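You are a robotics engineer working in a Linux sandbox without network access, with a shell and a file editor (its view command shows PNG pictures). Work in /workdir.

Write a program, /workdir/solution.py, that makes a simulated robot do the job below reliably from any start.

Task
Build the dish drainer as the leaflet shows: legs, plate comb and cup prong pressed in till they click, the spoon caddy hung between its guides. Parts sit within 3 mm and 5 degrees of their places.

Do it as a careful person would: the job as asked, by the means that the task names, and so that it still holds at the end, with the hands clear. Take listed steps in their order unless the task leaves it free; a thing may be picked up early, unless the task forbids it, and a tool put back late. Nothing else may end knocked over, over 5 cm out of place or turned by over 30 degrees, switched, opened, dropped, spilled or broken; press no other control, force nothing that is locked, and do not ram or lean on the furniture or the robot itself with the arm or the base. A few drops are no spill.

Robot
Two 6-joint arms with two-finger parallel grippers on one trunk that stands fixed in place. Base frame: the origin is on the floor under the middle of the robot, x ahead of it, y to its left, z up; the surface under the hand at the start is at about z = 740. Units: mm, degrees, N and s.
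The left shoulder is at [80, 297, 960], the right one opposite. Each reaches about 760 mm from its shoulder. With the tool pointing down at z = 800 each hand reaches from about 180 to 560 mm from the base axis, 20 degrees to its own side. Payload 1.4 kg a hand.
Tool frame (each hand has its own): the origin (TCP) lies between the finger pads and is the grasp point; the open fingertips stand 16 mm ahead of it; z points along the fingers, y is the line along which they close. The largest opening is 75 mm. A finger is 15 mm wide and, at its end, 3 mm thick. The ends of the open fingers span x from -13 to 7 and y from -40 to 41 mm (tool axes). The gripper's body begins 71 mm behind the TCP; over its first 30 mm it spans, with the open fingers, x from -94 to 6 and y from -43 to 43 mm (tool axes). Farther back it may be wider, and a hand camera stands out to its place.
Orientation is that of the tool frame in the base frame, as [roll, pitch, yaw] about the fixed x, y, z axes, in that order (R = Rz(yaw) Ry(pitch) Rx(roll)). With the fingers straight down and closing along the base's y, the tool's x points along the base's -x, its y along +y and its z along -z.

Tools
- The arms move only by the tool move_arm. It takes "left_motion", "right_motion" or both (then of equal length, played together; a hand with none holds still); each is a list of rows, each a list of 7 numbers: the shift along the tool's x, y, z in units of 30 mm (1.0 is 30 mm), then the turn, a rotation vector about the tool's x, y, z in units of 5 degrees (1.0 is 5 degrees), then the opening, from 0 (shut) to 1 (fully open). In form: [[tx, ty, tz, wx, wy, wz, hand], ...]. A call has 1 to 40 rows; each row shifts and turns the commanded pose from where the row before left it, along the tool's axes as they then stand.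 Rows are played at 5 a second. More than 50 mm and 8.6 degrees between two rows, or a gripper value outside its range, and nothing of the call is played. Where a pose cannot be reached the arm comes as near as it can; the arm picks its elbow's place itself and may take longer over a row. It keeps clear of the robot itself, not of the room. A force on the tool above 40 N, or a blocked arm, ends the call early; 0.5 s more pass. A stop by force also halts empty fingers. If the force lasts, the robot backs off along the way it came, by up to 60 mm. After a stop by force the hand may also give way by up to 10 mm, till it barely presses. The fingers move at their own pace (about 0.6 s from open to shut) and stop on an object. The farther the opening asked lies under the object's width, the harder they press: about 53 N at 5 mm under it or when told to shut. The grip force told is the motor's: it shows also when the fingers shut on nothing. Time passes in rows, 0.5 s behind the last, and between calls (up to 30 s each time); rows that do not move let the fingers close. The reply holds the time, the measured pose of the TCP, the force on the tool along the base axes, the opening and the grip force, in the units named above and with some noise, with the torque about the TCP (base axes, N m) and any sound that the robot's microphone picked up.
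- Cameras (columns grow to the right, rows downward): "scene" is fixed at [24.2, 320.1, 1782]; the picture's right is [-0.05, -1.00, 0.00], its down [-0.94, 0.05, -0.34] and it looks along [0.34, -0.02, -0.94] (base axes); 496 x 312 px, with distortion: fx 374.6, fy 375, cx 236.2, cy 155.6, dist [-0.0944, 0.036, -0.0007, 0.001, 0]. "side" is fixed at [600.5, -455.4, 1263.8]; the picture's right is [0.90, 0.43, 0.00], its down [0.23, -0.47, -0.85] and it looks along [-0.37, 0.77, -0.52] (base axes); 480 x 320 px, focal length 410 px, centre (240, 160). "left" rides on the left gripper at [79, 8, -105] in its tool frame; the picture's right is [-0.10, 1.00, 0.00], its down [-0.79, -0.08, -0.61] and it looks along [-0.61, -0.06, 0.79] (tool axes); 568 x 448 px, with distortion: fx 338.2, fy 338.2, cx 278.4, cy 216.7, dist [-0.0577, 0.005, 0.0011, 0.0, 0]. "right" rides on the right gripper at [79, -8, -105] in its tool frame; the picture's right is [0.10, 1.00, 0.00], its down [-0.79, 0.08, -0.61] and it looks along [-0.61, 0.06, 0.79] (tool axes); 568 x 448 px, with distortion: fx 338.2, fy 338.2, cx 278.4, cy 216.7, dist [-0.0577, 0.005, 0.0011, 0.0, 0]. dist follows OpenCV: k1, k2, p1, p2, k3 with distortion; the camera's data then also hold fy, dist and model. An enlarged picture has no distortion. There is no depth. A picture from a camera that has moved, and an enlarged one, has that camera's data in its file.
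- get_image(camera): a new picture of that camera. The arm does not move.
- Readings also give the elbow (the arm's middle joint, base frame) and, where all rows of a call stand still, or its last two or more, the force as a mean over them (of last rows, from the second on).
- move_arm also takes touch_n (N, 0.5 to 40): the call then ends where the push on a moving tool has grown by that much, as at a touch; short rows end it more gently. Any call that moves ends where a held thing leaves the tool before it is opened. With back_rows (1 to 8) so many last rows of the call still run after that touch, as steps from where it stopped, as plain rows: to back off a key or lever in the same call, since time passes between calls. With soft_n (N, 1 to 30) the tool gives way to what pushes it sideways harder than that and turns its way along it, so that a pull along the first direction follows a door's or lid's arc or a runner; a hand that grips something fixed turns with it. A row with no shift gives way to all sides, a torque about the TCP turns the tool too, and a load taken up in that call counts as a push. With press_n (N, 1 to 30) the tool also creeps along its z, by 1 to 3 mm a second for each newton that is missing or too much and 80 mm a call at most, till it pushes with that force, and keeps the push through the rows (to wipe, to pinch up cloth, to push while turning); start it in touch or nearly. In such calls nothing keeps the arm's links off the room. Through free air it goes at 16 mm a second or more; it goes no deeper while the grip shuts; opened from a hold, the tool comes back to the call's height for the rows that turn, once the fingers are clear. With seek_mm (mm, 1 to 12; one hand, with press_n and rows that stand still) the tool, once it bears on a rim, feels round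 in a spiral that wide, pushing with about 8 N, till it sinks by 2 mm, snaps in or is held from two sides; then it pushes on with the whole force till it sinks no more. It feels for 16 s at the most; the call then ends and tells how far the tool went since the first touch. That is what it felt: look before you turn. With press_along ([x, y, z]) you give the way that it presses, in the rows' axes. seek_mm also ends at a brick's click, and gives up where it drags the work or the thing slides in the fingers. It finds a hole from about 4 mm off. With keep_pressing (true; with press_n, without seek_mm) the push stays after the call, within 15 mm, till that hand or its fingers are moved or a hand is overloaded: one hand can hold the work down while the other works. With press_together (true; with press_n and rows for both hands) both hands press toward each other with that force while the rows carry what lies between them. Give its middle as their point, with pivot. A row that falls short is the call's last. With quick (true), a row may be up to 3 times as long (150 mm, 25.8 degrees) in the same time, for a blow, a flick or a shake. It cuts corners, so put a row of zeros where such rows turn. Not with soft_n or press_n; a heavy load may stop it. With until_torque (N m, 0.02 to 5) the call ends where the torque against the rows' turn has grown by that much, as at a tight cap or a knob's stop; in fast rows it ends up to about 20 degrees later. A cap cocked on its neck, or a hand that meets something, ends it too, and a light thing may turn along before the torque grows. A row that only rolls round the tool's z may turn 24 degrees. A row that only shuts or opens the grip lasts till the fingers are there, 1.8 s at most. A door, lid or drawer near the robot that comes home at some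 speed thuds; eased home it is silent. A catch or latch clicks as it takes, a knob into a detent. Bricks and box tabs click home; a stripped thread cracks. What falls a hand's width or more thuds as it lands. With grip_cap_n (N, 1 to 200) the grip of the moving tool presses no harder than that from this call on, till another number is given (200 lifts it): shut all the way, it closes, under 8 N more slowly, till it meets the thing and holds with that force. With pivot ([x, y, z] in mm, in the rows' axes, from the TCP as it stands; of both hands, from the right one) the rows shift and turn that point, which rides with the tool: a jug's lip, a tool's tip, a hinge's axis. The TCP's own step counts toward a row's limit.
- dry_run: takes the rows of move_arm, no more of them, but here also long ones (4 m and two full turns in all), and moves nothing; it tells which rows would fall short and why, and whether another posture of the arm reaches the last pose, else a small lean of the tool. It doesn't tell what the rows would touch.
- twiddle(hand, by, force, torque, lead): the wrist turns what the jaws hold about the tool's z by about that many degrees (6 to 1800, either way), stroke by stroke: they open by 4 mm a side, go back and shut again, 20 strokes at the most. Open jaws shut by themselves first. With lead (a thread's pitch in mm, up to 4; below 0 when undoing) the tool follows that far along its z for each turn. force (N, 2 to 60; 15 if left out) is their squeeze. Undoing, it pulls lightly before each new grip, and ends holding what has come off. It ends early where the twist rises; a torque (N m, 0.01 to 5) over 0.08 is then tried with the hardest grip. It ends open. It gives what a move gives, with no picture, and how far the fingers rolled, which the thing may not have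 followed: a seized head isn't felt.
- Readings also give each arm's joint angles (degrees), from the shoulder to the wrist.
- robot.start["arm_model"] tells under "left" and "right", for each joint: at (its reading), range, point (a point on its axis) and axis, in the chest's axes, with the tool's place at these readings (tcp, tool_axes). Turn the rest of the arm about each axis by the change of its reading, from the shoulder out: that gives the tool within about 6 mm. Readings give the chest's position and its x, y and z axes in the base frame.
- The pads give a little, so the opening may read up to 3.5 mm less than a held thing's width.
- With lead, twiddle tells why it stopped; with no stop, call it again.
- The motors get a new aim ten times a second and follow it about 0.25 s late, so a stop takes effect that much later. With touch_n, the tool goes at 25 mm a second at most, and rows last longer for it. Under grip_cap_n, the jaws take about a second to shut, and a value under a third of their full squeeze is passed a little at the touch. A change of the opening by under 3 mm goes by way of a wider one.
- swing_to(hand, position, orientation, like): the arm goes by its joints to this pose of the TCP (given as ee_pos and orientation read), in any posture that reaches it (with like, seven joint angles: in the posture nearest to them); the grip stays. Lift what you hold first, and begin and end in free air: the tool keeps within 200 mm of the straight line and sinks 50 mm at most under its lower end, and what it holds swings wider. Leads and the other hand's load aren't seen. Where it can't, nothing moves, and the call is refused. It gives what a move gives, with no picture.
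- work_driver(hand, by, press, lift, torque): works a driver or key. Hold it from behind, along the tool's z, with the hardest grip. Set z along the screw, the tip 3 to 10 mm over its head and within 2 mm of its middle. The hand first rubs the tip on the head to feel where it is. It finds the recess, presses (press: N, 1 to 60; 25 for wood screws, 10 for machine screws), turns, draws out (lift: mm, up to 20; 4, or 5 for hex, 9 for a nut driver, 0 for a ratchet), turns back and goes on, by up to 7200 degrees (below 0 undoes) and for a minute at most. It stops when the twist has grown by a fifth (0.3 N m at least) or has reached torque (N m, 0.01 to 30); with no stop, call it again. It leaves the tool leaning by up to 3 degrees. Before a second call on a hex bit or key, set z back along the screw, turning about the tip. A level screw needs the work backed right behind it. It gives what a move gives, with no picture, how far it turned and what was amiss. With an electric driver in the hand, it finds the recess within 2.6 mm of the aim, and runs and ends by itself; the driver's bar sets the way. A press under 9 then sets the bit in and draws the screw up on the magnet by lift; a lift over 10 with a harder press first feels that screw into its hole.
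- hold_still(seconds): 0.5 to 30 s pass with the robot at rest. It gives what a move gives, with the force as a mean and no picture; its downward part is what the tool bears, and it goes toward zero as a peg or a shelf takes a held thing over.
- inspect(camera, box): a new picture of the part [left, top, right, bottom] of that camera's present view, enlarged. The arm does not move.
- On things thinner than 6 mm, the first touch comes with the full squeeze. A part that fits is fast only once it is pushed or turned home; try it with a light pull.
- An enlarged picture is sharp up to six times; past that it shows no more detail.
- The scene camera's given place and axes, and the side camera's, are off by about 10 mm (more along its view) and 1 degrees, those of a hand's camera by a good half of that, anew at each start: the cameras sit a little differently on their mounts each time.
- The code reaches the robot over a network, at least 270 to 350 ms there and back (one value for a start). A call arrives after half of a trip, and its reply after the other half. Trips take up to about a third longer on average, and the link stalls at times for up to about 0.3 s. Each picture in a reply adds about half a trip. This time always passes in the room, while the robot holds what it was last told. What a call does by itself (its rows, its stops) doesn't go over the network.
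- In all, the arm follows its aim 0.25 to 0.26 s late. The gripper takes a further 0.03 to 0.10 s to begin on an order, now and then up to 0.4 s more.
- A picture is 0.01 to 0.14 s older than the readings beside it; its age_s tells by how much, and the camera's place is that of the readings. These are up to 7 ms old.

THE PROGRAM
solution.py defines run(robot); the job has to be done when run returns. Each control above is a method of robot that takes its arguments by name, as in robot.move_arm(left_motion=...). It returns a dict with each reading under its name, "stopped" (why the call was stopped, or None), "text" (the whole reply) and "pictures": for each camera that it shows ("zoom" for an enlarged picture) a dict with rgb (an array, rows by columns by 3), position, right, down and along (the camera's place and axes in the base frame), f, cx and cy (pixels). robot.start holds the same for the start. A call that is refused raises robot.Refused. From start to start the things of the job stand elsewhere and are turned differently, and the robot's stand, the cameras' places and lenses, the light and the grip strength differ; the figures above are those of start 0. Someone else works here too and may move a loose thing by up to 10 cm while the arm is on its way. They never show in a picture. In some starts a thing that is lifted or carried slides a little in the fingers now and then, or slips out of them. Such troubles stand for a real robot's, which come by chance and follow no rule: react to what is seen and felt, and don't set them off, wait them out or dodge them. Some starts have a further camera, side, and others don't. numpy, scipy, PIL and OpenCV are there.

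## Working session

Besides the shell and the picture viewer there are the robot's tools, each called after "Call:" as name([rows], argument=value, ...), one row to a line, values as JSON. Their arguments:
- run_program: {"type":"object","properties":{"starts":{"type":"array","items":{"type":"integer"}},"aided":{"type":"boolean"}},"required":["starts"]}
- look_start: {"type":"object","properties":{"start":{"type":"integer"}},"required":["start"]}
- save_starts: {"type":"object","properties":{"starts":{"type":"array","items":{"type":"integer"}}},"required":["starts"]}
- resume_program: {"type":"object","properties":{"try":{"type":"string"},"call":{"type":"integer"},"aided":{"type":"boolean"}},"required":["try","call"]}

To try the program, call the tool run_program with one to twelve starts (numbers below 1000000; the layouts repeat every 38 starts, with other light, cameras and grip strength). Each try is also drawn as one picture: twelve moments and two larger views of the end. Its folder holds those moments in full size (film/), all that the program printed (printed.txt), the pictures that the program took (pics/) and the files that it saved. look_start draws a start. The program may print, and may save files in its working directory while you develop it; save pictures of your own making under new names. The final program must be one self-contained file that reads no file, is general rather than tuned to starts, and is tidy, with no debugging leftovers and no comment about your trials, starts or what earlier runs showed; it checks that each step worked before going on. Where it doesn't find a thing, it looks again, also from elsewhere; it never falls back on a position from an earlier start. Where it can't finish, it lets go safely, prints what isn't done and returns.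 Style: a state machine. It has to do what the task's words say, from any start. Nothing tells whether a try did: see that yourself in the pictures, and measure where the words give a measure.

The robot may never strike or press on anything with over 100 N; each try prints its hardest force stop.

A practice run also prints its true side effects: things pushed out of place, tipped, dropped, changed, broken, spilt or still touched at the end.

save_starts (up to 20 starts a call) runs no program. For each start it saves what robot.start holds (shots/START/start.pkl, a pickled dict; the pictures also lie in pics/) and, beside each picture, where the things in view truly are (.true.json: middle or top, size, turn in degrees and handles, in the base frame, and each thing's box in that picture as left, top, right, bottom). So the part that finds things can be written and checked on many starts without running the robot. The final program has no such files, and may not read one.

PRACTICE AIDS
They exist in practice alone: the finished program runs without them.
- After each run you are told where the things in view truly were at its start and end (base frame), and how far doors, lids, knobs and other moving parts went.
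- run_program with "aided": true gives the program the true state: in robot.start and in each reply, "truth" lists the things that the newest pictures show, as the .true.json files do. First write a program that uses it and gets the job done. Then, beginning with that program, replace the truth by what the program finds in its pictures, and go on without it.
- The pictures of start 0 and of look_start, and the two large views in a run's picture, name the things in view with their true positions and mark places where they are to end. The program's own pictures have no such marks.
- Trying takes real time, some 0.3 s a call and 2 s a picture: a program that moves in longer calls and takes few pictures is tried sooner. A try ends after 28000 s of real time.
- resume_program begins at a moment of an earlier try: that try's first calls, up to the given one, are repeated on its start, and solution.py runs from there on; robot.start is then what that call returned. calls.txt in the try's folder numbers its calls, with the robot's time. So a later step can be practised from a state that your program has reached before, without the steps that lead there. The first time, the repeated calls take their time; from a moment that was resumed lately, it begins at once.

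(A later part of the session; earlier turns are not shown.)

Call:
run_program(starts=[200,124,125,126,127,128,129,130], aided=true)

```text
start 200: the program ran to its end; ended at 1065 s after 983 calls; force stops 0; side effects: none; picture: runs/032_start200/film.png
truly, at the start (base frame, mm): drainer drip pan middle [529.0, 318.0, 751.0], turned -173.0 degrees; drainer basket middle [517.0, 689.0, 772.0], turned -2.0 degrees; spoon caddy middle [506.0, -74.0, 782.0], turned -82.0 degrees; drainer leg middle [451.0, 70.0, 784.0], turned 98.0 degrees; drainer leg middle [459.0, 10.0, 784.0], turned 98.0 degrees; drainer leg middle [511.0, 78.0, 784.0], turned 98.0 degrees; drainer leg middle [519.0, 18.0, 784.0], turned 98.0 degrees; plate comb middle [616.0, 64.0, 771.0], turned -55.0 degrees; cup prong middle [621.0, -63.0, 787.0], turned 98.0 degrees; yellow parts tray middle [541.0, 1.0, 750.0], turned -82.0 degrees
truly, at the end (base frame, mm): drainer drip pan middle [526.0, 318.0, 751.0], turned -173.0 degrees; drainer basket middle [526.0, 318.0, 844.0], turned 7.0 degrees; spoon caddy middle [599.0, 215.0, 835.0], turned 7.0 degrees; drainer leg middle [632.0, 402.0, 787.0], turned 128.0 degrees; drainer leg middle [649.0, 263.0, 787.0], turned 128.0 degrees; drainer leg middle [403.0, 373.0, 787.0], turned 128.0 degrees; drainer leg middle [421.0, 234.0, 787.0], turned 127.0 degrees; plate comb middle [476.0, 312.0, 844.0], turned 7.0 degrees; cup prong middle [600.0, 327.0, 861.0], turned 73.0 degrees
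approach: the comb is not where it was
approach: the comb is not where it was
seat: the comb is not in the hand as it should be
carry: the comb is not in the hand as it should be
The dish drainer is built.
 cad:r{app com d160}! leg:l(1)*8 leg:l{app com d143}! leg:l(1)*12 leg:l(1)*12 leg:l{app com d83}(1)*12 bas:l(1) com:l!!(55)(16)(11)! com:l(0)*4 pro:l(6)(2) cad:l(15)(1) | wall 1564 cpu 88

start 124: the program ran to its end; ended at 1154 s after 1106 calls; force stops 0; side effects: none; picture: runs/032_start124/film.png
truly, at the start (base frame, mm): drainer drip pan middle [529.0, 318.0, 751.0], turned -173.0 degrees; drainer basket middle [517.0, 689.0, 772.0], turned -2.0 degrees; spoon caddy middle [506.0, -74.0, 782.0], turned -82.0 degrees; drainer leg middle [451.0, 70.0, 784.0], turned 98.0 degrees; drainer leg middle [459.0, 10.0, 784.0], turned 98.0 degrees; drainer leg middle [511.0, 78.0, 784.0], turned 98.0 degrees; drainer leg middle [519.0, 18.0, 784.0], turned 98.0 degrees; plate comb middle [616.0, 64.0, 771.0], turned -55.0 degrees; cup prong middle [621.0, -63.0, 787.0], turned 98.0 degrees; yellow parts tray middle [541.0, 1.0, 750.0], turned -82.0 degrees
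truly, at the end (base frame, mm): drainer drip pan middle [532.0, 320.0, 751.0], turned -173.0 degrees; drainer basket middle [532.0, 320.0, 844.0], turned 7.0 degrees; spoon caddy middle [606.0, 217.0, 835.0], turned 7.0 degrees; drainer leg middle [638.0, 402.0, 787.0], turned 128.0 degrees; drainer leg middle [654.0, 263.0, 787.0], turned 142.0 degrees; drainer leg middle [409.0, 376.0, 787.0], turned 127.0 degrees; drainer leg middle [425.0, 237.0, 787.0], turned 127.0 degrees; plate comb middle [483.0, 314.0, 844.0], turned 7.0 degrees; cup prong middle [607.0, 329.0, 860.0], turned 90.0 degrees
carry: the comb is not where it was
grip: the basket has slipped out
The dish drainer is built.
 cad:r_ leg:l(1)*8 leg:l{car com d196}?com!(1)*8 leg:l(1)*12 leg:l{car cad d318}(0)*12?cad bas:l! bas:l(16)(13)(3) com:l{car cad d383}(0)*4?cad cad:r_ pro:l(5)*12 cad:l(15)(0) | wall 1636 cpu 127

start 125: the program ran to its end; ended at 1104 s after 981 calls; force stops 0; side effects: none; picture: runs/032_start125/film.png
truly, at the start (base frame, mm): drainer drip pan middle [462.0, 125.0, 751.0], turned 11.0 degrees; drainer basket middle [431.0, 432.0, 772.0], turned -147.0 degrees; spoon caddy middle [398.0, -232.0, 782.0], turned -94.0 degrees; drainer leg middle [375.0, -80.0, 784.0], turned 86.0 degrees; drainer leg middle [370.0, -139.0, 784.0], turned 86.0 degrees; drainer leg middle [434.0, -84.0, 784.0], turned 86.0 degrees; drainer leg middle [430.0, -144.0, 784.0], turned 86.0 degrees; plate comb middle [522.0, -125.0, 771.0], turned -94.0 degrees; cup prong middle [513.0, -245.0, 787.0], turned 86.0 degrees; yellow parts tray middle [449.0, -165.0, 750.0], turned -94.0 degrees
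truly, at the end (base frame, mm): drainer drip pan middle [463.0, 124.0, 751.0], turned 11.0 degrees; drainer basket middle [463.0, 124.0, 844.0], turned -169.0 degrees; spoon caddy middle [382.0, 221.0, 835.0], turned -169.0 degrees; drainer leg middle [561.0, 215.0, 787.0], turned 131.0 degrees; drainer leg middle [336.0, 170.0, 787.0], turned 86.0 degrees; drainer leg middle [589.0, 78.0, 787.0], turned 116.0 degrees; drainer leg middle [364.0, 33.0, 787.0], turned 132.0 degrees; plate comb middle [512.0, 133.0, 844.0], turned 11.0 degrees; cup prong middle [390.0, 109.0, 860.0], turned 143.0 degrees
approach: the prong is not where it was
carry: no way to take the comb on as it is held
approach: the caddy is not where it was
The dish drainer is built.
{comb by prong held=1} leg:l(1)*12 leg:l(1)*12 leg:l(0)*12 leg:r{app pro d140}! leg:r(2)*12 bas:l{app com d545}(2)?com com:l!_ pro:r{app cad d98}?cad! com:l(0)*4 pro:r(5)*12 cad:r_ cad:l(14)(1) | wall 1543 cpu 104

start 126: the program ran to its end; ended at 2318 s after 2262 calls; force stops 0; side effects: none; picture: runs/032_start126/film.png
truly, at the start (base frame, mm): drainer drip pan middle [515.0, 173.0, 751.0], turned -159.0 degrees; drainer basket middle [647.0, 488.0, 772.0], turned 176.0 degrees; spoon caddy middle [502.0, -226.0, 782.0], turned -89.0 degrees; drainer leg middle [465.0, -77.0, 784.0], turned 91.0 degrees; drainer leg middle [466.0, -137.0, 784.0], turned 91.0 degrees; drainer leg middle [525.0, -76.0, 784.0], turned 91.0 degrees; drainer leg middle [526.0, -136.0, 784.0], turned 91.0 degrees; plate comb middle [601.0, -125.0, 771.0], turned -122.0 degrees; cup prong middle [618.0, -229.0, 787.0], turned 91.0 degrees; yellow parts tray middle [546.0, -156.0, 750.0], turned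 -89.0 degrees
truly, at the end (base frame, mm): drainer drip pan middle [538.0, 147.0, 751.0], turned -156.0 degrees; drainer basket middle [538.0, 147.0, 844.0], turned -156.0 degrees; spoon caddy middle [437.0, 224.0, 835.0], turned -156.0 degrees; drainer leg middle [615.0, 258.0, 787.0], turned 145.0 degrees; drainer leg middle [672.0, 130.0, 787.0], turned 129.0 degrees; drainer leg middle [405.0, 165.0, 787.0], turned 129.0 degrees; drainer leg middle [462.0, 37.0, 787.0], turned 130.0 degrees; plate comb middle [584.0, 167.0, 844.0], turned 24.0 degrees; cup prong middle [470.0, 116.0, 860.0], turned 148.0 degrees
carry: no way to take the leg on as it is held
approach: the comb is not where it was
carry: the comb is not where it was
approach: the basket is not where it was
carry: the comb is not where it was
carry: the comb is not where it was
carry: the comb is not where it was
seat: the left arm is too short
seat: the comb does not go in
seat: the comb does not go in
carry: stopped in row 1 (left hand): the held thing left the tool; the commanded pose is now the measured one
The dish drainer is built.
{leg by caddy held=1} leg:l! cad:r{car pro d272}_?pro leg:l{app com d103}! leg:l(1)*12 leg:l(2)*8 leg:r{car com d315}(3)*12 leg:r!(1)*8 bas:l! bas:l!!!!_ bas:l(1) com:r_ com:l(8)(9)(8)(8)(9)(8)(9)!(8)(9)(9)(9)(9)(9)(9)!! com:l(-0)*4 pro:r(6)*12 cad:r_ cad:l(15)(3)(15)(4)(15)(4)(15)(10)(14)(10)(14)(4) | wall 3960 cpu 191

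start 127: the program ran to its end; ended at 1016 s after 1005 calls; force stops 0; side effects: none; picture: runs/032_start127/film.png
truly, at the start (base frame, mm): drainer drip pan middle [460.0, 111.0, 751.0], turned -95.0 degrees; drainer basket middle [461.0, 508.0, 772.0], turned -17.0 degrees; spoon caddy middle [468.0, -265.0, 782.0], turned -88.0 degrees; drainer leg middle [429.0, -117.0, 784.0], turned 92.0 degrees; drainer leg middle [431.0, -177.0, 784.0], turned 92.0 degrees; drainer leg middle [489.0, -115.0, 784.0], turned 92.0 degrees; drainer leg middle [491.0, -175.0, 784.0], turned 92.0 degrees; plate comb middle [580.0, -147.0, 771.0], turned -88.0 degrees; cup prong middle [584.0, -267.0, 787.0], turned 92.0 degrees; yellow parts tray middle [512.0, -194.0, 750.0], turned -88.0 degrees
truly, at the end (base frame, mm): drainer drip pan middle [462.0, 112.0, 751.0], turned -95.0 degrees; drainer basket middle [463.0, 112.0, 844.0], turned -95.0 degrees; spoon caddy middle [347.0, 62.0, 835.0], turned -95.0 degrees; drainer leg middle [543.0, 220.0, 787.0], turned 130.0 degrees; drainer leg middle [522.0, -9.0, 787.0], turned 130.0 degrees; drainer leg middle [403.0, 233.0, 787.0], turned 85.0 degrees; drainer leg middle [382.0, 4.0, 787.0], turned 116.0 degrees; plate comb middle [467.0, 162.0, 844.0], turned -95.0 degrees; cup prong middle [456.0, 38.0, 860.0], turned 131.0 degrees
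approach: the prong is not where it was
approach: the comb is not where it was
carry: no way to take the prong on as it is held
The dish drainer is built.
{prong by caddy held=1} leg:l(1)*12 leg:l{app pro d166}! leg:l(1)*12 leg:r{app com d102}! leg:r(1)*8 leg:r(2)*12 bas:l(2) com:r_ com:r(1)*4 pro:r!_ cad:r_ pro:r(5)*12 cad:r(13)(1) | wall 1448 cpu 106

start 128: the program ran to its end; ended at 1310 s after 1365 calls; force stops 0; side effects: none; picture: runs/032_start128/film.png
truly, at the start (base frame, mm): drainer drip pan middle [437.0, 177.0, 751.0], turned -172.0 degrees; drainer basket middle [449.0, 550.0, 772.0], turned -82.0 degrees; spoon caddy middle [409.0, -204.0, 782.0], turned -96.0 degrees; drainer leg middle [391.0, -51.0, 784.0], turned 84.0 degrees; drainer leg middle [385.0, -111.0, 784.0], turned 84.0 degrees; drainer leg middle [451.0, -58.0, 784.0], turned 84.0 degrees; drainer leg middle [444.0, -117.0, 784.0], turned 84.0 degrees; plate comb middle [537.0, -102.0, 771.0], turned -96.0 degrees; cup prong middle [545.0, -202.0, 787.0], turned 72.0 degrees; yellow parts tray middle [462.0, -139.0, 750.0], turned -96.0 degrees; drainer leaflet middle [730.0, 160.0, 873.0], turned -90.0 degrees
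truly, at the end (base frame, mm): drainer drip pan middle [437.0, 176.0, 751.0], turned -172.0 degrees; drainer basket middle [438.0, 175.0, 844.0], turned -172.0 degrees; spoon caddy middle [362.0, 277.0, 835.0], turned -172.0 degrees; drainer leg middle [542.0, 261.0, 787.0], turned 113.0 degrees; drainer leg middle [561.0, 123.0, 787.0], turned 113.0 degrees; drainer leg middle [314.0, 229.0, 787.0], turned 69.0 degrees; drainer leg middle [333.0, 90.0, 787.0], turned 112.0 degrees; plate comb middle [487.0, 182.0, 844.0], turned -172.0 degrees; cup prong middle [363.0, 165.0, 860.0], turned 126.0 degrees
approach: the prong is not where it was
approach: the caddy is not where it was
seat: the caddy does not go in
The dish drainer is built.
{leg by caddy held=0} cad:r_ leg:l(0)*8 leg:l(1)*12 leg:l{car com d321}(2)*15?com leg:r(2)*12 bas:l(0) com:l{car pro d400}(0)*4 pro:r{app cad d181}! pro:r(5)*12 cad:r! cad:r_ cad:l(14)(4)(15)(4)(15)(4)(14)(10)(14)(10)(14)(4)(13)(10)!(15)(2) | wall 2259 cpu 120

start 129: the program ran to its end; ended at 1070 s after 942 calls; force stops 0; side effects: none; picture: runs/032_start129/film.png
truly, at the start (base frame, mm): drainer drip pan middle [456.0, 202.0, 751.0], turned 73.0 degrees; drainer basket middle [428.0, 557.0, 772.0], turned 79.0 degrees; spoon caddy middle [454.0, -205.0, 782.0], turned -83.0 degrees; drainer leg middle [402.0, -60.0, 784.0], turned 97.0 degrees; drainer leg middle [410.0, -120.0, 784.0], turned 97.0 degrees; drainer leg middle [462.0, -53.0, 784.0], turned 97.0 degrees; drainer leg middle [469.0, -112.0, 784.0], turned 97.0 degrees; plate comb middle [555.0, -77.0, 771.0], turned -83.0 degrees; cup prong middle [584.0, -176.0, 787.0], turned 22.0 degrees; yellow parts tray middle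 [491.0, -130.0, 750.0], turned -83.0 degrees
truly, at the end (base frame, mm): drainer drip pan middle [458.0, 200.0, 751.0], turned 74.0 degrees; drainer basket middle [458.0, 201.0, 844.0], turned 74.0 degrees; spoon caddy middle [581.0, 228.0, 835.0], turned 74.0 degrees; drainer leg middle [557.0, 291.0, 787.0], turned 148.0 degrees; drainer leg middle [494.0, 70.0, 787.0], turned 118.0 degrees; drainer leg middle [422.0, 330.0, 787.0], turned 134.0 degrees; drainer leg middle [359.0, 109.0, 787.0], turned 134.0 degrees; plate comb middle [444.0, 153.0, 844.0], turned -106.0 degrees; cup prong middle [478.0, 273.0, 860.0], turned 126.0 degrees
The dish drainer is built.
{leg by caddy held=0} cad:r_ leg:l(0)*12 leg:l{car pro d520}(2)*12?pro leg:l(2)*12 leg:r(2)*12 bas:l{app com d646}(0)?com com:r(0)*4 pro:r_ pro:l(5)*12 cad:r_ cad:l(14)(0) | wall 1507 cpu 96

start 130: the program ran to its end; ended at 996 s after 912 calls; force stops 0; side effects: none; picture: runs/032_start130/film.png
truly, at the start (base frame, mm): drainer drip pan middle [409.0, 160.0, 751.0], turned -165.0 degrees; drainer basket middle [440.0, 578.0, 772.0], turned -51.0 degrees; spoon caddy middle [407.0, -216.0, 782.0], turned -125.0 degrees; drainer leg middle [358.0, -65.0, 784.0], turned 91.0 degrees; drainer leg middle [359.0, -125.0, 784.0], turned 91.0 degrees; drainer leg middle [418.0, -63.0, 784.0], turned 91.0 degrees; drainer leg middle [419.0, -123.0, 784.0], turned 91.0 degrees; plate comb middle [509.0, -97.0, 771.0], turned -89.0 degrees; cup prong middle [511.0, -217.0, 787.0], turned 91.0 degrees; yellow parts tray middle [440.0, -143.0, 750.0], turned -89.0 degrees; drainer leaflet middle [712.0, 159.0, 873.0], turned -89.0 degrees
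truly, at the end (base frame, mm): drainer drip pan middle [410.0, 159.0, 751.0], turned -165.0 degrees; drainer basket middle [410.0, 159.0, 844.0], turned -164.0 degrees; spoon caddy middle [323.0, 250.0, 835.0], turned -164.0 degrees; drainer leg middle [502.0, 257.0, 787.0], turned 150.0 degrees; drainer leg middle [280.0, 196.0, 787.0], turned 134.0 degrees; drainer leg middle [539.0, 122.0, 787.0], turned 120.0 degrees; drainer leg middle [318.0, 61.0, 787.0], turned 121.0 degrees; plate comb middle [459.0, 172.0, 844.0], turned -165.0 degrees; cup prong middle [338.0, 139.0, 860.0], turned 137.0 degrees
approach: the prong is not where it was
approach: the caddy is not where it was
The dish drainer is built.
{leg by comb held=0} com:r_ leg:l(1)*12 leg:l{car cad d344}(0)*12?cad leg:r(3)*8 leg:r{app pro d110}! leg:r(1)*12 bas:l(16)(2) com:r(1)*4 pro:r{app cad d85}! pro:r(6)*12 cad:l(15)(1) | wall 1434 cpu 94
```

```bash
cd /workdir/runs/032_start128; awk '/STATE choose/{b=""} {b=b"\n"$0} /STATE seat caddy/{if(!n++)print b; p=1;next} /STATE release/{p=0} p' log.txt | grep -v 'nudge\|GONE\|tray\|pan \|comb\|prong' | cut -c1-130 | grep -v 'lower True [01]' | awk 'NR<50 || /None/ || /STATE|PLAN/'
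```

```text
[546] STATE choose caddy t=907
[546] SITS basket False [  0.2   0.5   0.1   0.3   0.3 179.9]
[546] SITS basket True [-0.2 -0.5  0.1  0.2 -0.2 -0.1]
[550] PLAN caddy left 2.05 lean 0.0 [ 0. -4. 65.] w 55 True [352.1 282.6 798.1]
[550] STATE approach caddy t=907
[553]    see left caddy ok 0.55/173 0.60/173 [-1.5 -1.2  0.6  0.   0.   0.5] T [-6.9 -2.1  1.3]
[553]    see left basket ok 0.64/231 0.57/231 [-0.3 -0.4 -0.4  0.1 -0.   0. ] T [-8.1 -2.  -0.2]
[556]    see left caddy ok 0.55/186 0.56/186 [-0.9 -0.2  0.  -0.1  0.2 -0. ] T [-7.  -2.1  1.4]
[556]    see left basket ok 0.68/74 0.61/74 [-0.2 -0.2 -0.3  0.1 -0.   0. ] T [-8.1 -1.8 -0.2]
[558]    see left caddy ok 0.52/197 0.53/196 [-0.2 -0.5  0.2 -0.1  0.1 -0. ] T [-7.  -2.4  1.5]
[558]    see left basket ok 0.68/13 [-0.2  0.   0.2  0.  -0.  -0. ] T [-8.  -1.9 -0.2]
[563] STATE grip caddy t=939
[564]   width 55.4 [ 1.2 -0.9  2.1]
[566]    see left caddy* ok 0.46/180 0.37/180 0.38/180 [ 0.6 -0.9 -0.  -4.2 -0.4 -0. ] T [-8.4 -1.5  5.7]
[566]    see left basket ok 0.64/196 0.58/195 [-0.2 -0.2 -0.3  0.  -0.   0. ] T [-8.  -1.8 -0.2]
[566] STATE carry caddy t=945
[566] PLAN caddy left 1.54 lean 4.4 [-0.1 -7.2 63.4] w 55 True [352.5 281.8 798. ]
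[568]    see left caddy* ok 0.54/179 0.49/179 0.49/179 [-0.   0.6 -0.1  0.2  0.  -0. ] T [-7.6 -2.6  4.5]
[568]    see left basket ok 0.62/362 0.62/364 [ 0.1 -1.8 -0.7 -0.2 -0.1  0.3] T [-8.2 -1.6 -0.2]
[569] STATE seat caddy t=954
[571]    see left caddy* ok 0.59/179 0.52/179 [-0.   0.1 -0.1  0.   0.   0. ] T [-8.  -4.5  4.4]
[571]    see left basket ok 0.60/286 0.53/285 [ 0.6  1.  -0.4 -0.1 -0.  -0.2] T [-8.1 -1.8 -0.2]
[573]    see left caddy* ok 0.60/179 0.53/179 [0. 0. 0. 0. 0. 0.] T [-8.7 -3.9  4.4]
[573]    see left basket ok 0.61/325 0.54/326 [ 0.2  0.1 -0.2 -0.1 -0.  -0. ] T [-8.1 -1.8 -0.2]
[578]    see left caddy* ok 0.60/161 0.54/170 [0. 0. 0. 0. 0. 0.] T [-8.4 -3.9  3.9]
[578]    see left basket ok 0.66/297 0.58/296 [-0.   0.2 -0.  -0.1  0.  -0.1] T [-8.1 -1.9 -0.2]
[586]   lower True None miss [ 1.7  2.3 -0.1] max 2.9 rot [-2.5 -0.   0. ] F [0.8 1.2 1. ] h 14.17
[587]    see left caddy* ok 0.55/165 0.50/157 0.51/156 [0. 0. 0. 0. 0. 0.] T [-8.4 -3.7  3.8]
[587]    see left basket ok 0.64/300 0.56/300 [ 0.2 -0.  -0.2 -0.1 -0.  -0. ] T [-8.1 -1.9 -0.2]
[593]   lower False None miss [ 0.4  3.1 -7.9] max 3.19 rot [-0.8  0.1  0.1] F [-0.3  2.4  5.6] h 3.99
[594]    see left caddy* ok 0.52/143 0.50/147 0.50/147 [0. 0. 0. 0. 0. 0.] T [-9.  -3.1  4. ]
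[594]    see left basket ok 0.64/330 0.56/330 [ 0.1  0.8 -0.2 -0.  -0.   0.1] T [-8.  -1.6 -0.2]
[597]    see left caddy* ok 0.61/179 0.54/179 [0. 0. 0. 0. 0. 0.] T [-8.  -2.9  4.7]
[597]    see left basket ok 0.59/326 0.52/325 [-0.  -0.  -0.4 -0.1 -0.   0. ] T [-7.9 -1.7 -0.2]
[602]    see left caddy* ok 0.60/163 0.52/172 [0. 0. 0. 0. 0. 0.] T [-8.  -3.8  4.6]
[602]    see left basket ok 0.65/296 0.57/296 [ 0.2 -0.  -0.  -0.  -0.  -0. ] T [-8.  -1.7 -0.1]
[610]   lower True None miss [-2.1  1.7 -1. ] max 2.77 rot [-2.7 -0.6 -0.3] F [-0.6  0.2  0.5] h 15.03
[611]    see left caddy* ok 0.56/168 0.51/163 [0. 0. 0. 0. 0. 0.] T [-8.1 -3.1  4. ]
[611]    see left basket ok 0.64/294 0.56/294 [ 0.   0.2  0.  -0.   0.  -0. ] T [-7.9 -1.8 -0.1]
[620]   lower False None miss [-2.1  2.  -7.8] max 2.94 rot [-0.3 -0.4  0.1] F [0.4 1.9 6. ] h 3.92
[621]    see left caddy* ok 0.55/142 0.54/148 [0. 0. 0. 0. 0. 0.] T [-8.8 -3.3  4.8]
[621]    see left basket ok 0.65/330 0.57/330 [-0.5  0.2 -0.1 -0.1  0.  -0.1] T [-7.6 -1.  -0.1]
[624]    see left caddy* ok 0.60/179 0.53/179 [0. 0. 0. 0. 0. 0.] T [-8.2 -4.   5. ]
[624]    see left basket ok 0.61/322 0.54/322 [-0.5  0.5  0.2 -0.   0.1 -0.1] T [-7.4 -1.2 -0.1]
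[629]    see left caddy* ok 0.56/169 0.53/170 [0. 0. 0. 0. 0. 0.] T [-8.9 -4.1  4.3]
[629]    see left basket ok 0.66/294 0.59/295 [ 0.8  0.3 -0.2 -0.  -0.1 -0.1] T [-7.5 -1.3 -0.1]
[634]   lower True None miss [ 1.   1.9 -0.8] max 2.18 rot [-2.4 -0.3  0.2] F [0.4 0.6 1.6] h 14.78
[635]    see left caddy* ok 0.56/164 0.52/159 [0. 0. 0. 0. 0. 0.] T [-8.2 -3.8  4.7]
[642]   lower False None miss [ 0.5  2.  -7.6] max 2.09 rot [-0.8 -0.1 -0. ] F [0.5 2.6 5.9] h 3.57
[666]   lower True None miss [ 1.3  2.1 -0.2] max 2.51 rot [-2.2  0.   0.1] F [-0.6 -0.3 -0.7] h 14.33
[674]   lower False None miss [  1.6   2.1 -13.8] max 2.65 rot [-0.2  0.6 -0. ] F [1.4 2.  9.6] h 10.01
[705]   lower True None miss [ 6.2  2.4 -0.3] max 6.68 rot [-2.6 -0.5  0.1] F [ 1.1 -0.3 -0.7] h 14.4
[716]   lower False None miss [  2.7   2.5 -13.5] max 3.66 rot [-0.2  0.1 -0.1] F [0.2 1.9 8.4] h 9.51
[732]   lower True None miss [-1.6  1.8 -0.1] max 2.43 rot [-2.6 -0.2 -0.1] F [0.  0.1 0.7] h 14.18
[742]   lower False None miss [-1.4  2.9 -7.5] max 3.24 rot [-0.2 -0.2  0.1] F [-0.8  1.2  6.9] h 3.54
[769]   lower True None miss [1.7 1.4 0.6] max 2.2 rot [-2.4 -0.1 -0.1] F [ 0.6 -0.8 -0.5] h 13.49
[777]   lower False None miss [  3.6   2.8 -13.5] max 4.59 rot [-0.2  0.3 -0. ] F [0.4 2.6 8.9] h 9.65
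[779] STATE recover caddy t=1245
[780] STATE survey caddy t=1248
[784] STATE search caddy t=1251
[784] STATE examine caddy t=1251
[784] STATE choose caddy t=1251
[784] PLAN caddy left 7.55 lean 4.08 [-0.1 -7.8 63.6] w 55 True [353.1 280.9 798.6]
[784] STATE carry caddy t=1251
[784] PLAN caddy left 7.55 lean 4.08 [-0.1 -7.8 63.6] w 55 True [353.1 280.9 798.6]
[805]   lower True None miss [-0.3  1.6 -0.6] max 1.73 rot [-2.5 -0.2  0.2] F [0.4 1.7 0.3] h 14.71
[814]   lower False None miss [ 0.6  3.  -6.4] max 3.07 rot [-0.2  0.   0.1] F [-1.7  2.3  6.4] h 2.38
```

```bash
cd /workdir/runs/032_start126; awk '/STATE choose/{b=""} {b=b"\n"$0} /STATE seat comb/{if(!n++)print b; p=1;next} /STATE release/{p=0} p' log.txt | grep -v 'nudge\|GONE\|tray\|pan \|caddy\|prong\|rate' | cut -c1-130 | grep -v 'lower True [01]' | awk 'NR<45 || /None/ || /STATE|PLAN|SETB|FIND/'
```

```text
[617] STATE choose comb t=1127
[617] SITS basket False [  0.4  -0.5   0.5  -0.2  -0.1 179.9]
[617] SITS basket True [-0.4  0.5  0.5 -0.   0.1 -0.1]
[623] PLAN comb left 3.69 lean 25.0 [ 0.  0. 36.] w 40 True [581.1 213.1 817.4]
[623] STATE approach comb t=1127
[626]    see left comb ok 0.73/147 0.74/145 [-1.1  0.6  0.5  0.4  0.5  0.1] T [20.6 32.8  1. ]
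[630]    see left comb ok 0.61/162 0.53/166 [-0.3 -0.   0.2 -0.   0.2  0. ] T [20.6 32.6  1.1]
[632]    see left comb ok 0.53/171 0.46/171 [-0.1 -0.3  0.3  0.   0.   0. ] T [20.7 32.6  1.1]
[638] STATE grip comb t=1166
[639]   width 38.9 [-2.   1.4  0.2]
[641]    see left comb* ok 0.39/183 0.39/183 0.41/118 [-1.   0.3  0.5 -0.   0.1  0.8] T [19.5 31.   1.8]
[641] STATE carry comb t=1172
[641] PLAN comb left 0.4 lean 24.68 [ 1.5 -0.2 33.3] w 39 True [581.1 213.1 817.3]
[643]    see left comb* ok 0.42/183 0.35/183 0.41/150 [ 0.  -0.   0.  -0.1 -0.   0. ] T [-9.1 13.6 -1.1]
[643]    see left basket ok 0.65/458 0.65/458 [-0.4 -1.3 -0.8 -0.1 -0.   0.2] T [10.1 17.7  0.4]
[645] STATE seat comb t=1182
[647]    see left comb* ok 0.41/183 0.35/181 0.33/153 [-0.1  0.  -0.   0.   0.  -0. ] T [-10.1  12.6   0.2]
[647]    see left basket ok 0.60/580 0.60/579 [-0.1 -0.2 -0.3 -0.   0.   0.1] T [10.1 17.7  0.4]
[649]    see left comb* ok 0.40/183 0.28/179 0.37/148 [0. 0. 0. 0. 0. 0.] T [-9.5 11.5  0.4]
[649]    see left basket ok 0.60/610 0.60/610 [-0.2  0.8  0.3  0.1  0.1 -0.1] T [10.1 17.7  0.4]
[655]    see left comb* ok 0.41/184 0.33/192 0.34/154 [0. 0. 0. 0. 0. 0.] T [-10.3  12.   -0. ]
[655]    see left basket ok 0.56/484 0.56/485 [ 0.7  0.1 -0.4 -0.1 -0.  -0.1] T [10.  17.6  0.4]
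[664]   lower False None miss [ -0.4  -0.1 -11.8] max 0.41 rot [-0.1  0.  -0.1] F [-0.9 -0.9  3.6] h 7.87
[665]    see left comb* ok 0.40/183 0.33/183 0.31/151 [0. 0. 0. 0. 0. 0.] T [-10.6  12.2  -0.5]
[665]    see left basket ok 0.59/591 0.51/592 [ 0.3  0.1 -0.7 -0.1 -0.  -0.1] T [10.1 17.4  0.4]
[668]    see left comb* ok 0.40/183 0.31/188 0.37/146 [0. 0. 0. 0. 0. 0.] T [-9.7 12.2  0.7]
[668]    see left basket ok 0.60/610 0.60/610 [-0.1  0.1 -0.1  0.   0.   0. ] T [10.  17.4  0.4]
[676]    see left comb* ok 0.40/184 0.31/193 0.36/154 [0. 0. 0. 0. 0. 0.] T [-9.5 13.   0.4]
[676]    see left basket ok 0.58/470 0.50/470 [-0.4 -0.5 -0.1 -0.   0.1  0.1] T [ 9.9 17.5  0.4]
[687]   lower False None miss [  0.2   0.4 -12.5] max 0.42 rot [-0.   0.5 -0. ] F [ 3.3 -1.   6.1] h 8.7
[688]    see left comb* ok 0.41/183 0.34/186 0.35/139 [0. 0. 0. 0. 0. 0.] T [-10.4  11.6   0.2]
[688]    see left basket ok 0.59/598 0.51/598 [ 0.3  0.6 -0.3 -0.  -0.  -0.1] T [10.  17.   0.4]
[691]    see left comb* ok 0.40/183 0.30/190 0.35/152 [0. 0. 0. 0. 0. 0.] T [-9.9 11.7  0.3]
[691]    see left basket ok 0.61/606 0.61/606 [ 0.1  0.1 -0.2 -0.   0.  -0. ] T [10.  16.9  0.4]
[695]    see left comb* ok 0.39/184 0.29/193 0.31/155 [0. 0. 0. 0. 0. 0.] T [-10.7  10.3   0.2]
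[695]    see left basket ok 0.58/472 0.58/472 [ 0.2  0.3 -0.1 -0.   0.  -0.1] T [ 9.8 16.8  0.4]
[701]   lower False None miss [  0.1  -0.8 -12.1] max 0.93 rot [ 0.1  0.5 -0.1] F [ 1.7 -0.8  6.2] h 8.38
[702]    see left comb* ok 0.40/183 0.34/182 0.40/150 [0. 0. 0. 0. 0. 0.] T [-10.4  12.2  -0.2]
[702]    see left basket ok 0.60/598 0.52/598 [-0.4 -0.8 -0.4 -0.1 -0.   0.2] T [10.  17.3  0.3]
[705]    see left comb* ok 0.41/183 0.30/193 0.36/152 [0. 0. 0. 0. 0. 0.] T [-9.8 11.9  0.7]
[705]    see left basket ok 0.60/609 0.60/609 [-0.7  0.3  0.3  0.   0.1 -0. ] T [10.  17.3  0.4]
[710]    see left comb* ok 0.40/184 0.31/194 0.31/155 [0. 0. 0. 0. 0. 0.] T [-10.5  12.3   0.4]
[710]    see left basket ok 0.58/473 0.57/476 [ 0.  -0.9 -0.4 -0.1 -0.   0.1] T [10.  17.4  0.3]
[719]   lower False None miss [ -0.7  -0.4 -12.1] max 0.78 rot [0.4 0.7 0. ] F [ 1.2 -1.1  5.3] h 8.38
[734]   lower False None miss [ -0.3  -0.7 -13.1] max 0.81 rot [0.  0.7 0.2] F [ 3.5 -2.6  4.4] h 9.4
[754]   lower False None miss [  0.2  -2.2 -12.2] max 2.27 rot [-0.1  0.5 -0. ] F [ 1.5 -1.   3.2] h 8.49
[775]   lower False None miss [ -5.    0.6 -12.6] max 5.03 rot [ 0.1  0.5 -0.1] F [-0.1 -0.9  4.4] h 8.87
[777] SETBACK the comb does not go in
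[777] STATE recover comb t=1390
[778] STATE survey comb t=1393
[784] STATE search comb t=1399
[784] STATE examine comb t=1399
[784] STATE choose comb t=1399
[784] PLAN comb left 6.4 lean 24.73 [ 1.5 -0.2 33.3] w 39 True [584.6 213.3 817.2]
[784] STATE carry comb t=1399
[784] PLAN comb left 6.4 lean 24.73 [ 1.5 -0.2 33.3] w 39 True [584.6 213.3 817.2]
[806]   lower False None miss [ -1.2   1.3 -12.2] max 1.76 rot [0.1 0.5 0.1] F [ 1.  -1.8  6. ] h 8.45
[827]   lower False None miss [ -0.3   0.9 -12.5] max 0.93 rot [0.2 0.6 0. ] F [ 1.4 -0.6  4.6] h 8.8
[847]   lower False None miss [  0.1   0.4 -12.4] max 0.36 rot [0.2 0.5 0. ] F [1.1 0.1 4.1] h 8.67
[862]   lower False None miss [ -0.7  -0.9 -12.2] max 1.11 rot [ 0.1  0.6 -0. ] F [ 0.4 -0.6  4.6] h 8.51
[877]   lower False None miss [  0.   -0.7 -13. ] max 0.67 rot [ 0.1  0.6 -0. ] F [ 2.1 -0.6  1.4] h 9.27
[892]   lower False None miss [ -0.8   1.  -12.8] max 1.27 rot [0.2 1.1 0.1] F [ 2.6 -0.8  6.5] h 9.32
[907]   lower False None miss [ -0.7   1.5 -12.2] max 1.8 rot [0.1 0.8 0.3] F [ 3.6 -0.8  5.4] h 8.64
[909] SETBACK the comb does not go in
[909] STATE recover comb t=1599
[910] STATE survey comb t=1602
[916] STATE search comb t=1608
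[916] STATE examine comb t=1608
[916] STATE choose comb t=1608
[916] PLAN comb left 12.4 lean 24.75 [ 1.5 -0.2 33.3] w 40 True [585.4 213.  817.1]
[916] STATE carry comb t=1608
[916] PLAN comb left 12.4 lean 24.75 [ 1.5 -0.2 33.3] w 40 True [585.4 213.  817.1]
[918] SETBACK stopped in row 1 (left hand): the held thing left the tool; the commanded pose is now the measured one
[918] STATE recover comb t=1614
[919] STATE survey comb t=1616
[926] FIND scene comb True [423.6 690.6 772.1] 0.7
[928] STATE search comb t=1621
[928] STATE examine comb t=1621
[928] STATE choose comb t=1621
[928] PLAN comb left 4.9 lean 40.0 [ 0.  0. 36.] w 40 True [585.4 213.1 817.1]
[928] STATE approach comb t=1621
[940] STATE grip comb t=1648
[943] STATE carry comb t=1654
[943] PLAN comb left 0.83 lean 39.98 [-0.4 -0.  35.4] w 39 True [585.4 213.1 817.1]
[963]   lower False None miss [ 0.2  0.  -3.4] max 0.18 rot [-0.1  0.2  0. ] F [-1.3 -1.1  5. ] h -0.46
[964] STATE press comb t=1688
```

```bash
cd /workdir/runs/032_start126; grep -E 'comb|MOVED|STATE (choose|survey|release|set_down)' log.txt | grep -v 'GONE.*False' | awk -F'[][]' '$2>280 && $2<627' | cut -c1-120 | head -75
```

```text
[283] STATE release leg t=546
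[287] STATE choose leg t=554
[297]    see right comb ok 0.72/241 0.73/244 [ 1.3  0.1 -0.6 -0.  -0.1  0.1] T [22.  21.1  1.2]
[300]    see right comb ok 0.70/236 0.71/237 [ 0.2 -0.1 -0.3 -0.  -0.   0.1] T [22.1 21.1  1.1]
[302]    see right comb ok 0.72/182 0.74/182 [ 0.3 -0.3 -0.1 -0.  -0.   0. ] T [22.2 21.2  1. ]
[310]    see right comb ok 0.73/252 0.74/251 [ 0.   0.  -0.4  0.  -0.1  0.1] T [22.3 21.2  1. ]
[311] MOVED comb 27.45
[338] STATE release leg t=643
[342] STATE choose leg t=651
[351]    see right comb ok 0.07/219 0.50/232 [-4.  -8.3 -0.3 -0.5 -0.3  0. ] T [32.9 39.2  0.6]
[355]    see right comb ok 0.52/184 0.51/184 [ 0.   0.  -0.4 -0.   0.   0.1] T [32.7 40.   0.3]
[357]    see right comb ok 0.53/148 0.53/149 [ 0.1  0.4 -0.1 -0.   0.1  0.1] T [32.7 40.1  0.3]
[367]    see right comb ?? 0.35/144 0.37/154 [0. 0. 0. 0. 0. 0.] T [33.  40.   0.3]
[369]    see right comb NO 0.10/34 0.08/16 [0. 0. 0. 0. 0. 0.] T [33.2 40.1  0.2]
[370] SETBACK the comb is not where it was
[371] STATE survey leg t=696
[377]    see scene comb ok 0.45/275 0.44/281 [-0.1  0.5 -0.1  0.3 -0.   0. ] T [33.1 39.9  0.3]
[378] STATE choose leg t=701
[407] STATE release leg t=752
[411] STATE choose leg t=760
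[424] STATE survey basket t=789
[432]    see scene comb ok 0.46/276 0.45/277 [ 0.   0.1 -0.   0.1 -0.   0. ] T [32.9 39.9  0.3]
[433] STATE choose basket t=795
[450]    see left comb NO 0.06/55 0.14/49 [0. 0. 0. 0. 0. 0.] T [32.8 40.   0.3]
[452] SETBACK the comb is not where it was
[452] STATE survey basket t=836
[457]    see scene comb ok 0.46/275 0.46/304 [ 0.  0. -0.  0. -0.  0.] T [32.8 40.   0.3]
[458] STATE choose basket t=845
[461]    see left comb NO 0.12/50 0.14/52 [0. 0. 0. 0. 0. 0.] T [32.8 40.   0.2]
[463] SETBACK the comb is not where it was
[463] STATE survey basket t=857
[468]    see scene comb ok 0.46/276 0.44/286 [ 0.  0. -0.  0. -0.  0.] T [32.7 40.   0.2]
[469] STATE choose basket t=866
[472]    see left comb NO 0.15/72 0.17/71 [0. 0. 0. 0. 0. 0.] T [32.7 40.   0.2]
[474] SETBACK the comb is not where it was
[474] STATE survey basket t=878
[479]    see scene comb ok 0.46/297 0.47/311 [ 0.  0. -0.  0. -0.  0.] T [32.7 40.   0.2]
[480] STATE choose basket t=887
[483]    see left comb NO 0.06/81 0.19/66 [0. 0. 0. 0. 0. 0.] T [32.7 40.   0.2]
[487]    see left comb NO 0.06/56 0.21/30 [0. 0. 0. 0. 0. 0.] T [32.8 40.   0.2]
[490]    see left comb NO 0.04/46 0.12/26 [0. 0. 0. 0. 0. 0.] T [32.8 40.   0.2]
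[493] STATE survey basket t=914
[498]    see scene comb ok 0.44/284 0.44/288 [ 0.  0. -0.  0. -0.  0.] T [32.7 40.   0.2]
[499] STATE choose basket t=921
[502] STATE set_down basket t=935
[513] STATE release basket t=954
[517] STATE choose basket t=962
[571] STATE release basket t=1040
[575] STATE choose basket t=1049
[580] PLAN comb right 14.85 lean 35.0 [ 0.  0. 36.] w 40 False [390. -35. 740.]
[580] STATE approach comb t=1049
[583]    see right comb ok 0.60/119 0.60/118 [-0.8 -0.1 -0.9  0.2  0.1 -0.1] T [32.9 40.  -0.1]
[587]    see right comb ok 0.58/147 0.51/147 [ 0.1  0.   0.4 -0.   0.  -0.1] T [32.9 40.  -0.1]
[589]    see right comb ok 0.43/162 0.38/159 [-0.4  0.5 -0.4  0.1  0.1 -0. ] T [32.9 40.  -0.1]
[594] STATE grip comb t=1083
[597]    see right comb* ?? 0.31/164 0.33/164 0.19/162 [0. 0. 0. 0. 0. 0.] T [34.5 39.  -0.4]
[597] STATE carry comb t=1089
[597] PLAN comb right 11.47 lean 34.96 [-0.3 -0.1 34.9] w 39 False [390. -35. 740.]
[599]    see right comb* ?? 0.31/165 0.31/164 0.31/164 [0. 0. 0. 0. 0. 0.] T [22.1 34.5  0.8]
[600] STATE set_down comb t=1096
[602]    see right comb* ?? 0.30/166 0.33/166 0.22/163 [0. 0. 0. 0. 0. 0.] T [20.1 35.3  0.6]
[613] STATE release comb t=1119
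[617]    see right comb ok 0.60/119 0.52/119 [-1.5 -2.1 -0.1 -0.1 -0.3 -0.4] T [20.7 33.6  0.5]
[617] STATE choose comb t=1127
[623] PLAN comb left 3.69 lean 25.0 [ 0.  0. 36.] w 40 True [581.1 213.1 817.4]
[623] STATE approach comb t=1127
[626]    see left comb ok 0.73/147 0.74/145 [-1.1  0.6  0.5  0.4  0.5  0.1] T [20.6 32.8  1. ]
```

```bash
cd /workdir/runs/032_start200; grep -E 'comb|MOVED|STATE (choose|survey|release|set_down)' log.txt | grep -v 'GONE.*False' | awk '/STATE choose basket/{p=1} p' | cut -c1-120 | head -45;  awk '/STATE press prong/{p=1} /STATE choose/{p=0} p' log.txt | cut -c1-120
```

```text
[335] STATE choose basket t=604
[340] PLAN comb left 4.1 lean 40.0 [ 0.  0. 36.] w 40 True [483.5 312.5 817.2]
[340] STATE approach comb t=604
[342]    see left comb ok 0.62/113 0.64/113 [-0.2  0.  -0.2  0.   0.  -0. ] T [ 17.8 -17.5  -0.5]
[346]    see left comb ok 0.62/140 0.54/139 [-0.5 -0.3  0.8 -0.   0.1 -0. ] T [ 17.8 -17.4  -0.4]
[348]    see left comb ok 0.47/162 0.28/141 [-0.3  0.5  0.3  0.   0.  -0. ] T [ 17.8 -17.4  -0.4]
[354] STATE grip comb t=630
[357]    see left comb* ?? 0.30/160 0.31/148 0.32/136 [0. 0. 0. 0. 0. 0.] T [ 19.1 -17.7  -0.5]
[357] STATE carry comb t=636
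[357] PLAN comb left 0.31 lean 39.77 [ 1.   0.9 31.4] w 39 True [483.4 312.5 817.2]
[359]    see left comb* ?? 0.32/160 0.35/148 0.35/133 [0. 0. 0. 0. 0. 0.] T [29.  4.  0.]
[360] STATE seat comb t=642
[362]    see left comb* ok 0.40/122 0.38/134 0.40/121 [ 5.6 -1.9  0.7  0.6 -2.3 -0.9] T [24.4  7.   0. ]
[364]    see left comb* NO 0.11/78 0.35/41 0.43/45 [0. 0. 0. 0. 0. 0.] T [23.9  6.1 -1.9]
[364] SETBACK the comb is not in the hand as it should be
[364] STATE recover comb t=650
[365] STATE survey comb t=655
[370] STATE search comb t=659
[370] STATE examine comb t=659
[370] STATE choose comb t=659
[370] PLAN comb left 6.53 lean 42.14 [-3.1  3.1 30.8] w 39 True [482.4 312.2 817. ]
[370] STATE carry comb t=659
[370] PLAN comb left 6.53 lean 42.14 [-3.1  3.1 30.8] w 39 True [482.4 312.2 817. ]
[372]    see left comb* NO 0.13/90 0.27/86 0.28/85 [0. 0. 0. 0. 0. 0.] T [24.4  5.6 -1.1]
[372] SETBACK the comb is not in the hand as it should be
[372] STATE recover comb t=665
[372] STATE lay_down comb t=665
[372] PLAN comb left 6.2 lean 42.13 [-3.1  3.1 30.8] w 39 True [600.  70. 744.]
[405] STATE recover comb t=720
[406] STATE survey comb t=724
[413] FIND scene comb False [604.4  64.4 779.2] 1.37
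[414] STATE search comb t=732
[417] FIND right comb False [604.4  64.4 779.2] 1.37
[421]    rate right comb 1.02
[421]    rate right comb 0.9
[421] FIND right comb True [591.6  82.9 776.5] 22.48
[421] STATE examine comb t=751
[421] STATE choose comb t=751
[421] PLAN comb left 8.0 lean 30.0 [ 0.  0. 36.] w 40 True [482.3 312.2 816.8]
[421] STATE approach comb t=751
[424]    see left comb ok 0.79/191 0.79/191 [ 0.7  1.3 -0.2  0.3 -0.   0.2] T [ 4.7 -0.9 -1.3]
[428]    see left comb ok 0.79/165 0.71/162 [ 0.5  0.4  0.1  0.1 -0.   0.1] T [ 5.  -0.4 -1.2]
[430]    see left comb ok 0.76/165 0.70/164 [ 0.4 -0.1  0.1  0.  -0.   0. ] T [ 5.1 -0.1 -1. ]
[437] STATE grip comb t=791
[440]    see left comb* ok 0.72/178 0.72/178 [ 1.  -0.7  0.8  0.1 -0.1 -0.1] T [ 4.5  0.2 -0.8]
[509] STATE press prong t=909
[510]   push 4 miss [-0.1  0.3 -5.8] F [-1.1  1.7  2.6] 
[511]   push 8 miss [-0.6 -0.3 -5.2] F [-1.  -0.3  7.8] 
[512]   push 12 miss [-0.4  0.  -2. ] F [ 1.3 -0.3  8.2] 
[513]   push 15 miss [-0.3 -0.2  1. ] F [-2.1 -0.3 14.9] 
[514]   push 18 miss [-0.2 -0.3  0.8] F [-2.2  0.9 19.3] 
[515]   push 21 miss [ 0.6 -0.9  1.9] F [-3.7  0.2 22.4] 
[516]   push 23 miss [ 1.3 -0.3  3.1] F [-3.1  0.2 24.7] 
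[516] STATE pull prong t=924
[517]   push 0 miss [-0.5 -0.1 -0.2] F [-0.2 -0.4 -0.1] 
[518]    see left basket ok 0.54/269 0.45/268 [ 0.3 -0.1  0.1 -0.  -0.1 -0. ] T [ 5.2  0.3 -0.3]
[519]       nudge (0, 0, 2.5, 0, 0, 0) went [ 0.1 -0.3  0. ] F [-1.2 -1.6 -0.6]
[520]       nudge (0, 0, 2.5, 0, 0, 0) went [-0.2  0.2  0. ] F [-2.1 -0.6 -1.2]
[521]       nudge (0, 0, 2.5, 0, 0, 0) went [-0.4 -0.2  0.4] F [ 2.   0.4 -1. ]
[522]       nudge (0, 0, 2.5, 0, 0, 0) went [-0.   0.3  0.1] F [ 0.9  0.3 -1.6]
[523]       nudge (0, 0, 2.5, 0, 0, 0) went [ 0.  -1.1 -0.1] F [-0.7  0.6 -2.8]
[524]       nudge (0, 0, 2.5, 0, 0, 0) went [0.1 0.4 0.3] F [ 2.4  0.3 -2.1]
[525]       nudge (0, 0, 2.5, 0, 0, 0) went [-0.5  0.5  0.3] F [-0.6  0.4 -2.5]
[526]       nudge (0, 0, 2.5, 0, 0, 0) went [-0.3 -0.6  1. ] F [ 2.3  0.  -3. ]
[528]       nudge [ 0.   0.  -3.5  0.   0.   0. ] went [-0.  -0.4  0.1] F [ 1.1  0.8 -3.2]
[529]       nudge [ 0.   0.  -3.5  0.   0.   0. ] went [-0.1  0.2 -0.1] F [ 1.5  0.3 -2.5]
[530]       nudge [ 0.   0.  -3.5  0.   0.   0. ] went [0.2 0.6 0.2] F [ 0.3 -0.2 -1.9]
[530]   lower False None miss [ 1.3  0.3 -6.2] max 1.29 rot [-0.  -0.6 -0.1] F [ 0.3 -0.2 -1.9] h 2.21
[530] STATE release prong t=946
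[530]   height 2.21
[531]   push 1 miss [-0.   0.9  1.9] F [-1.1  0.6 -1. ] 
[532]   width 29.4 [-0.6 -0.   0.1]
[534]    see left caddy ok 0.66/70 0.66/70 [ 1.3 -0.8  1.3 -0.  -0.2 -0.1] T [4.8 2.9 0.1]
[534]    see left basket ok 0.69/318 0.69/318 [-1.1  0.1 -0.2 -0.   0.1 -0. ] T [ 6.5  0.2 -0.3]
[534]    see left prong ok 0.64/49 [ 0.5 -0.2  0.4  0.1  0.4 -0.1] T [ 6.5 -0.6 -0.5]
```

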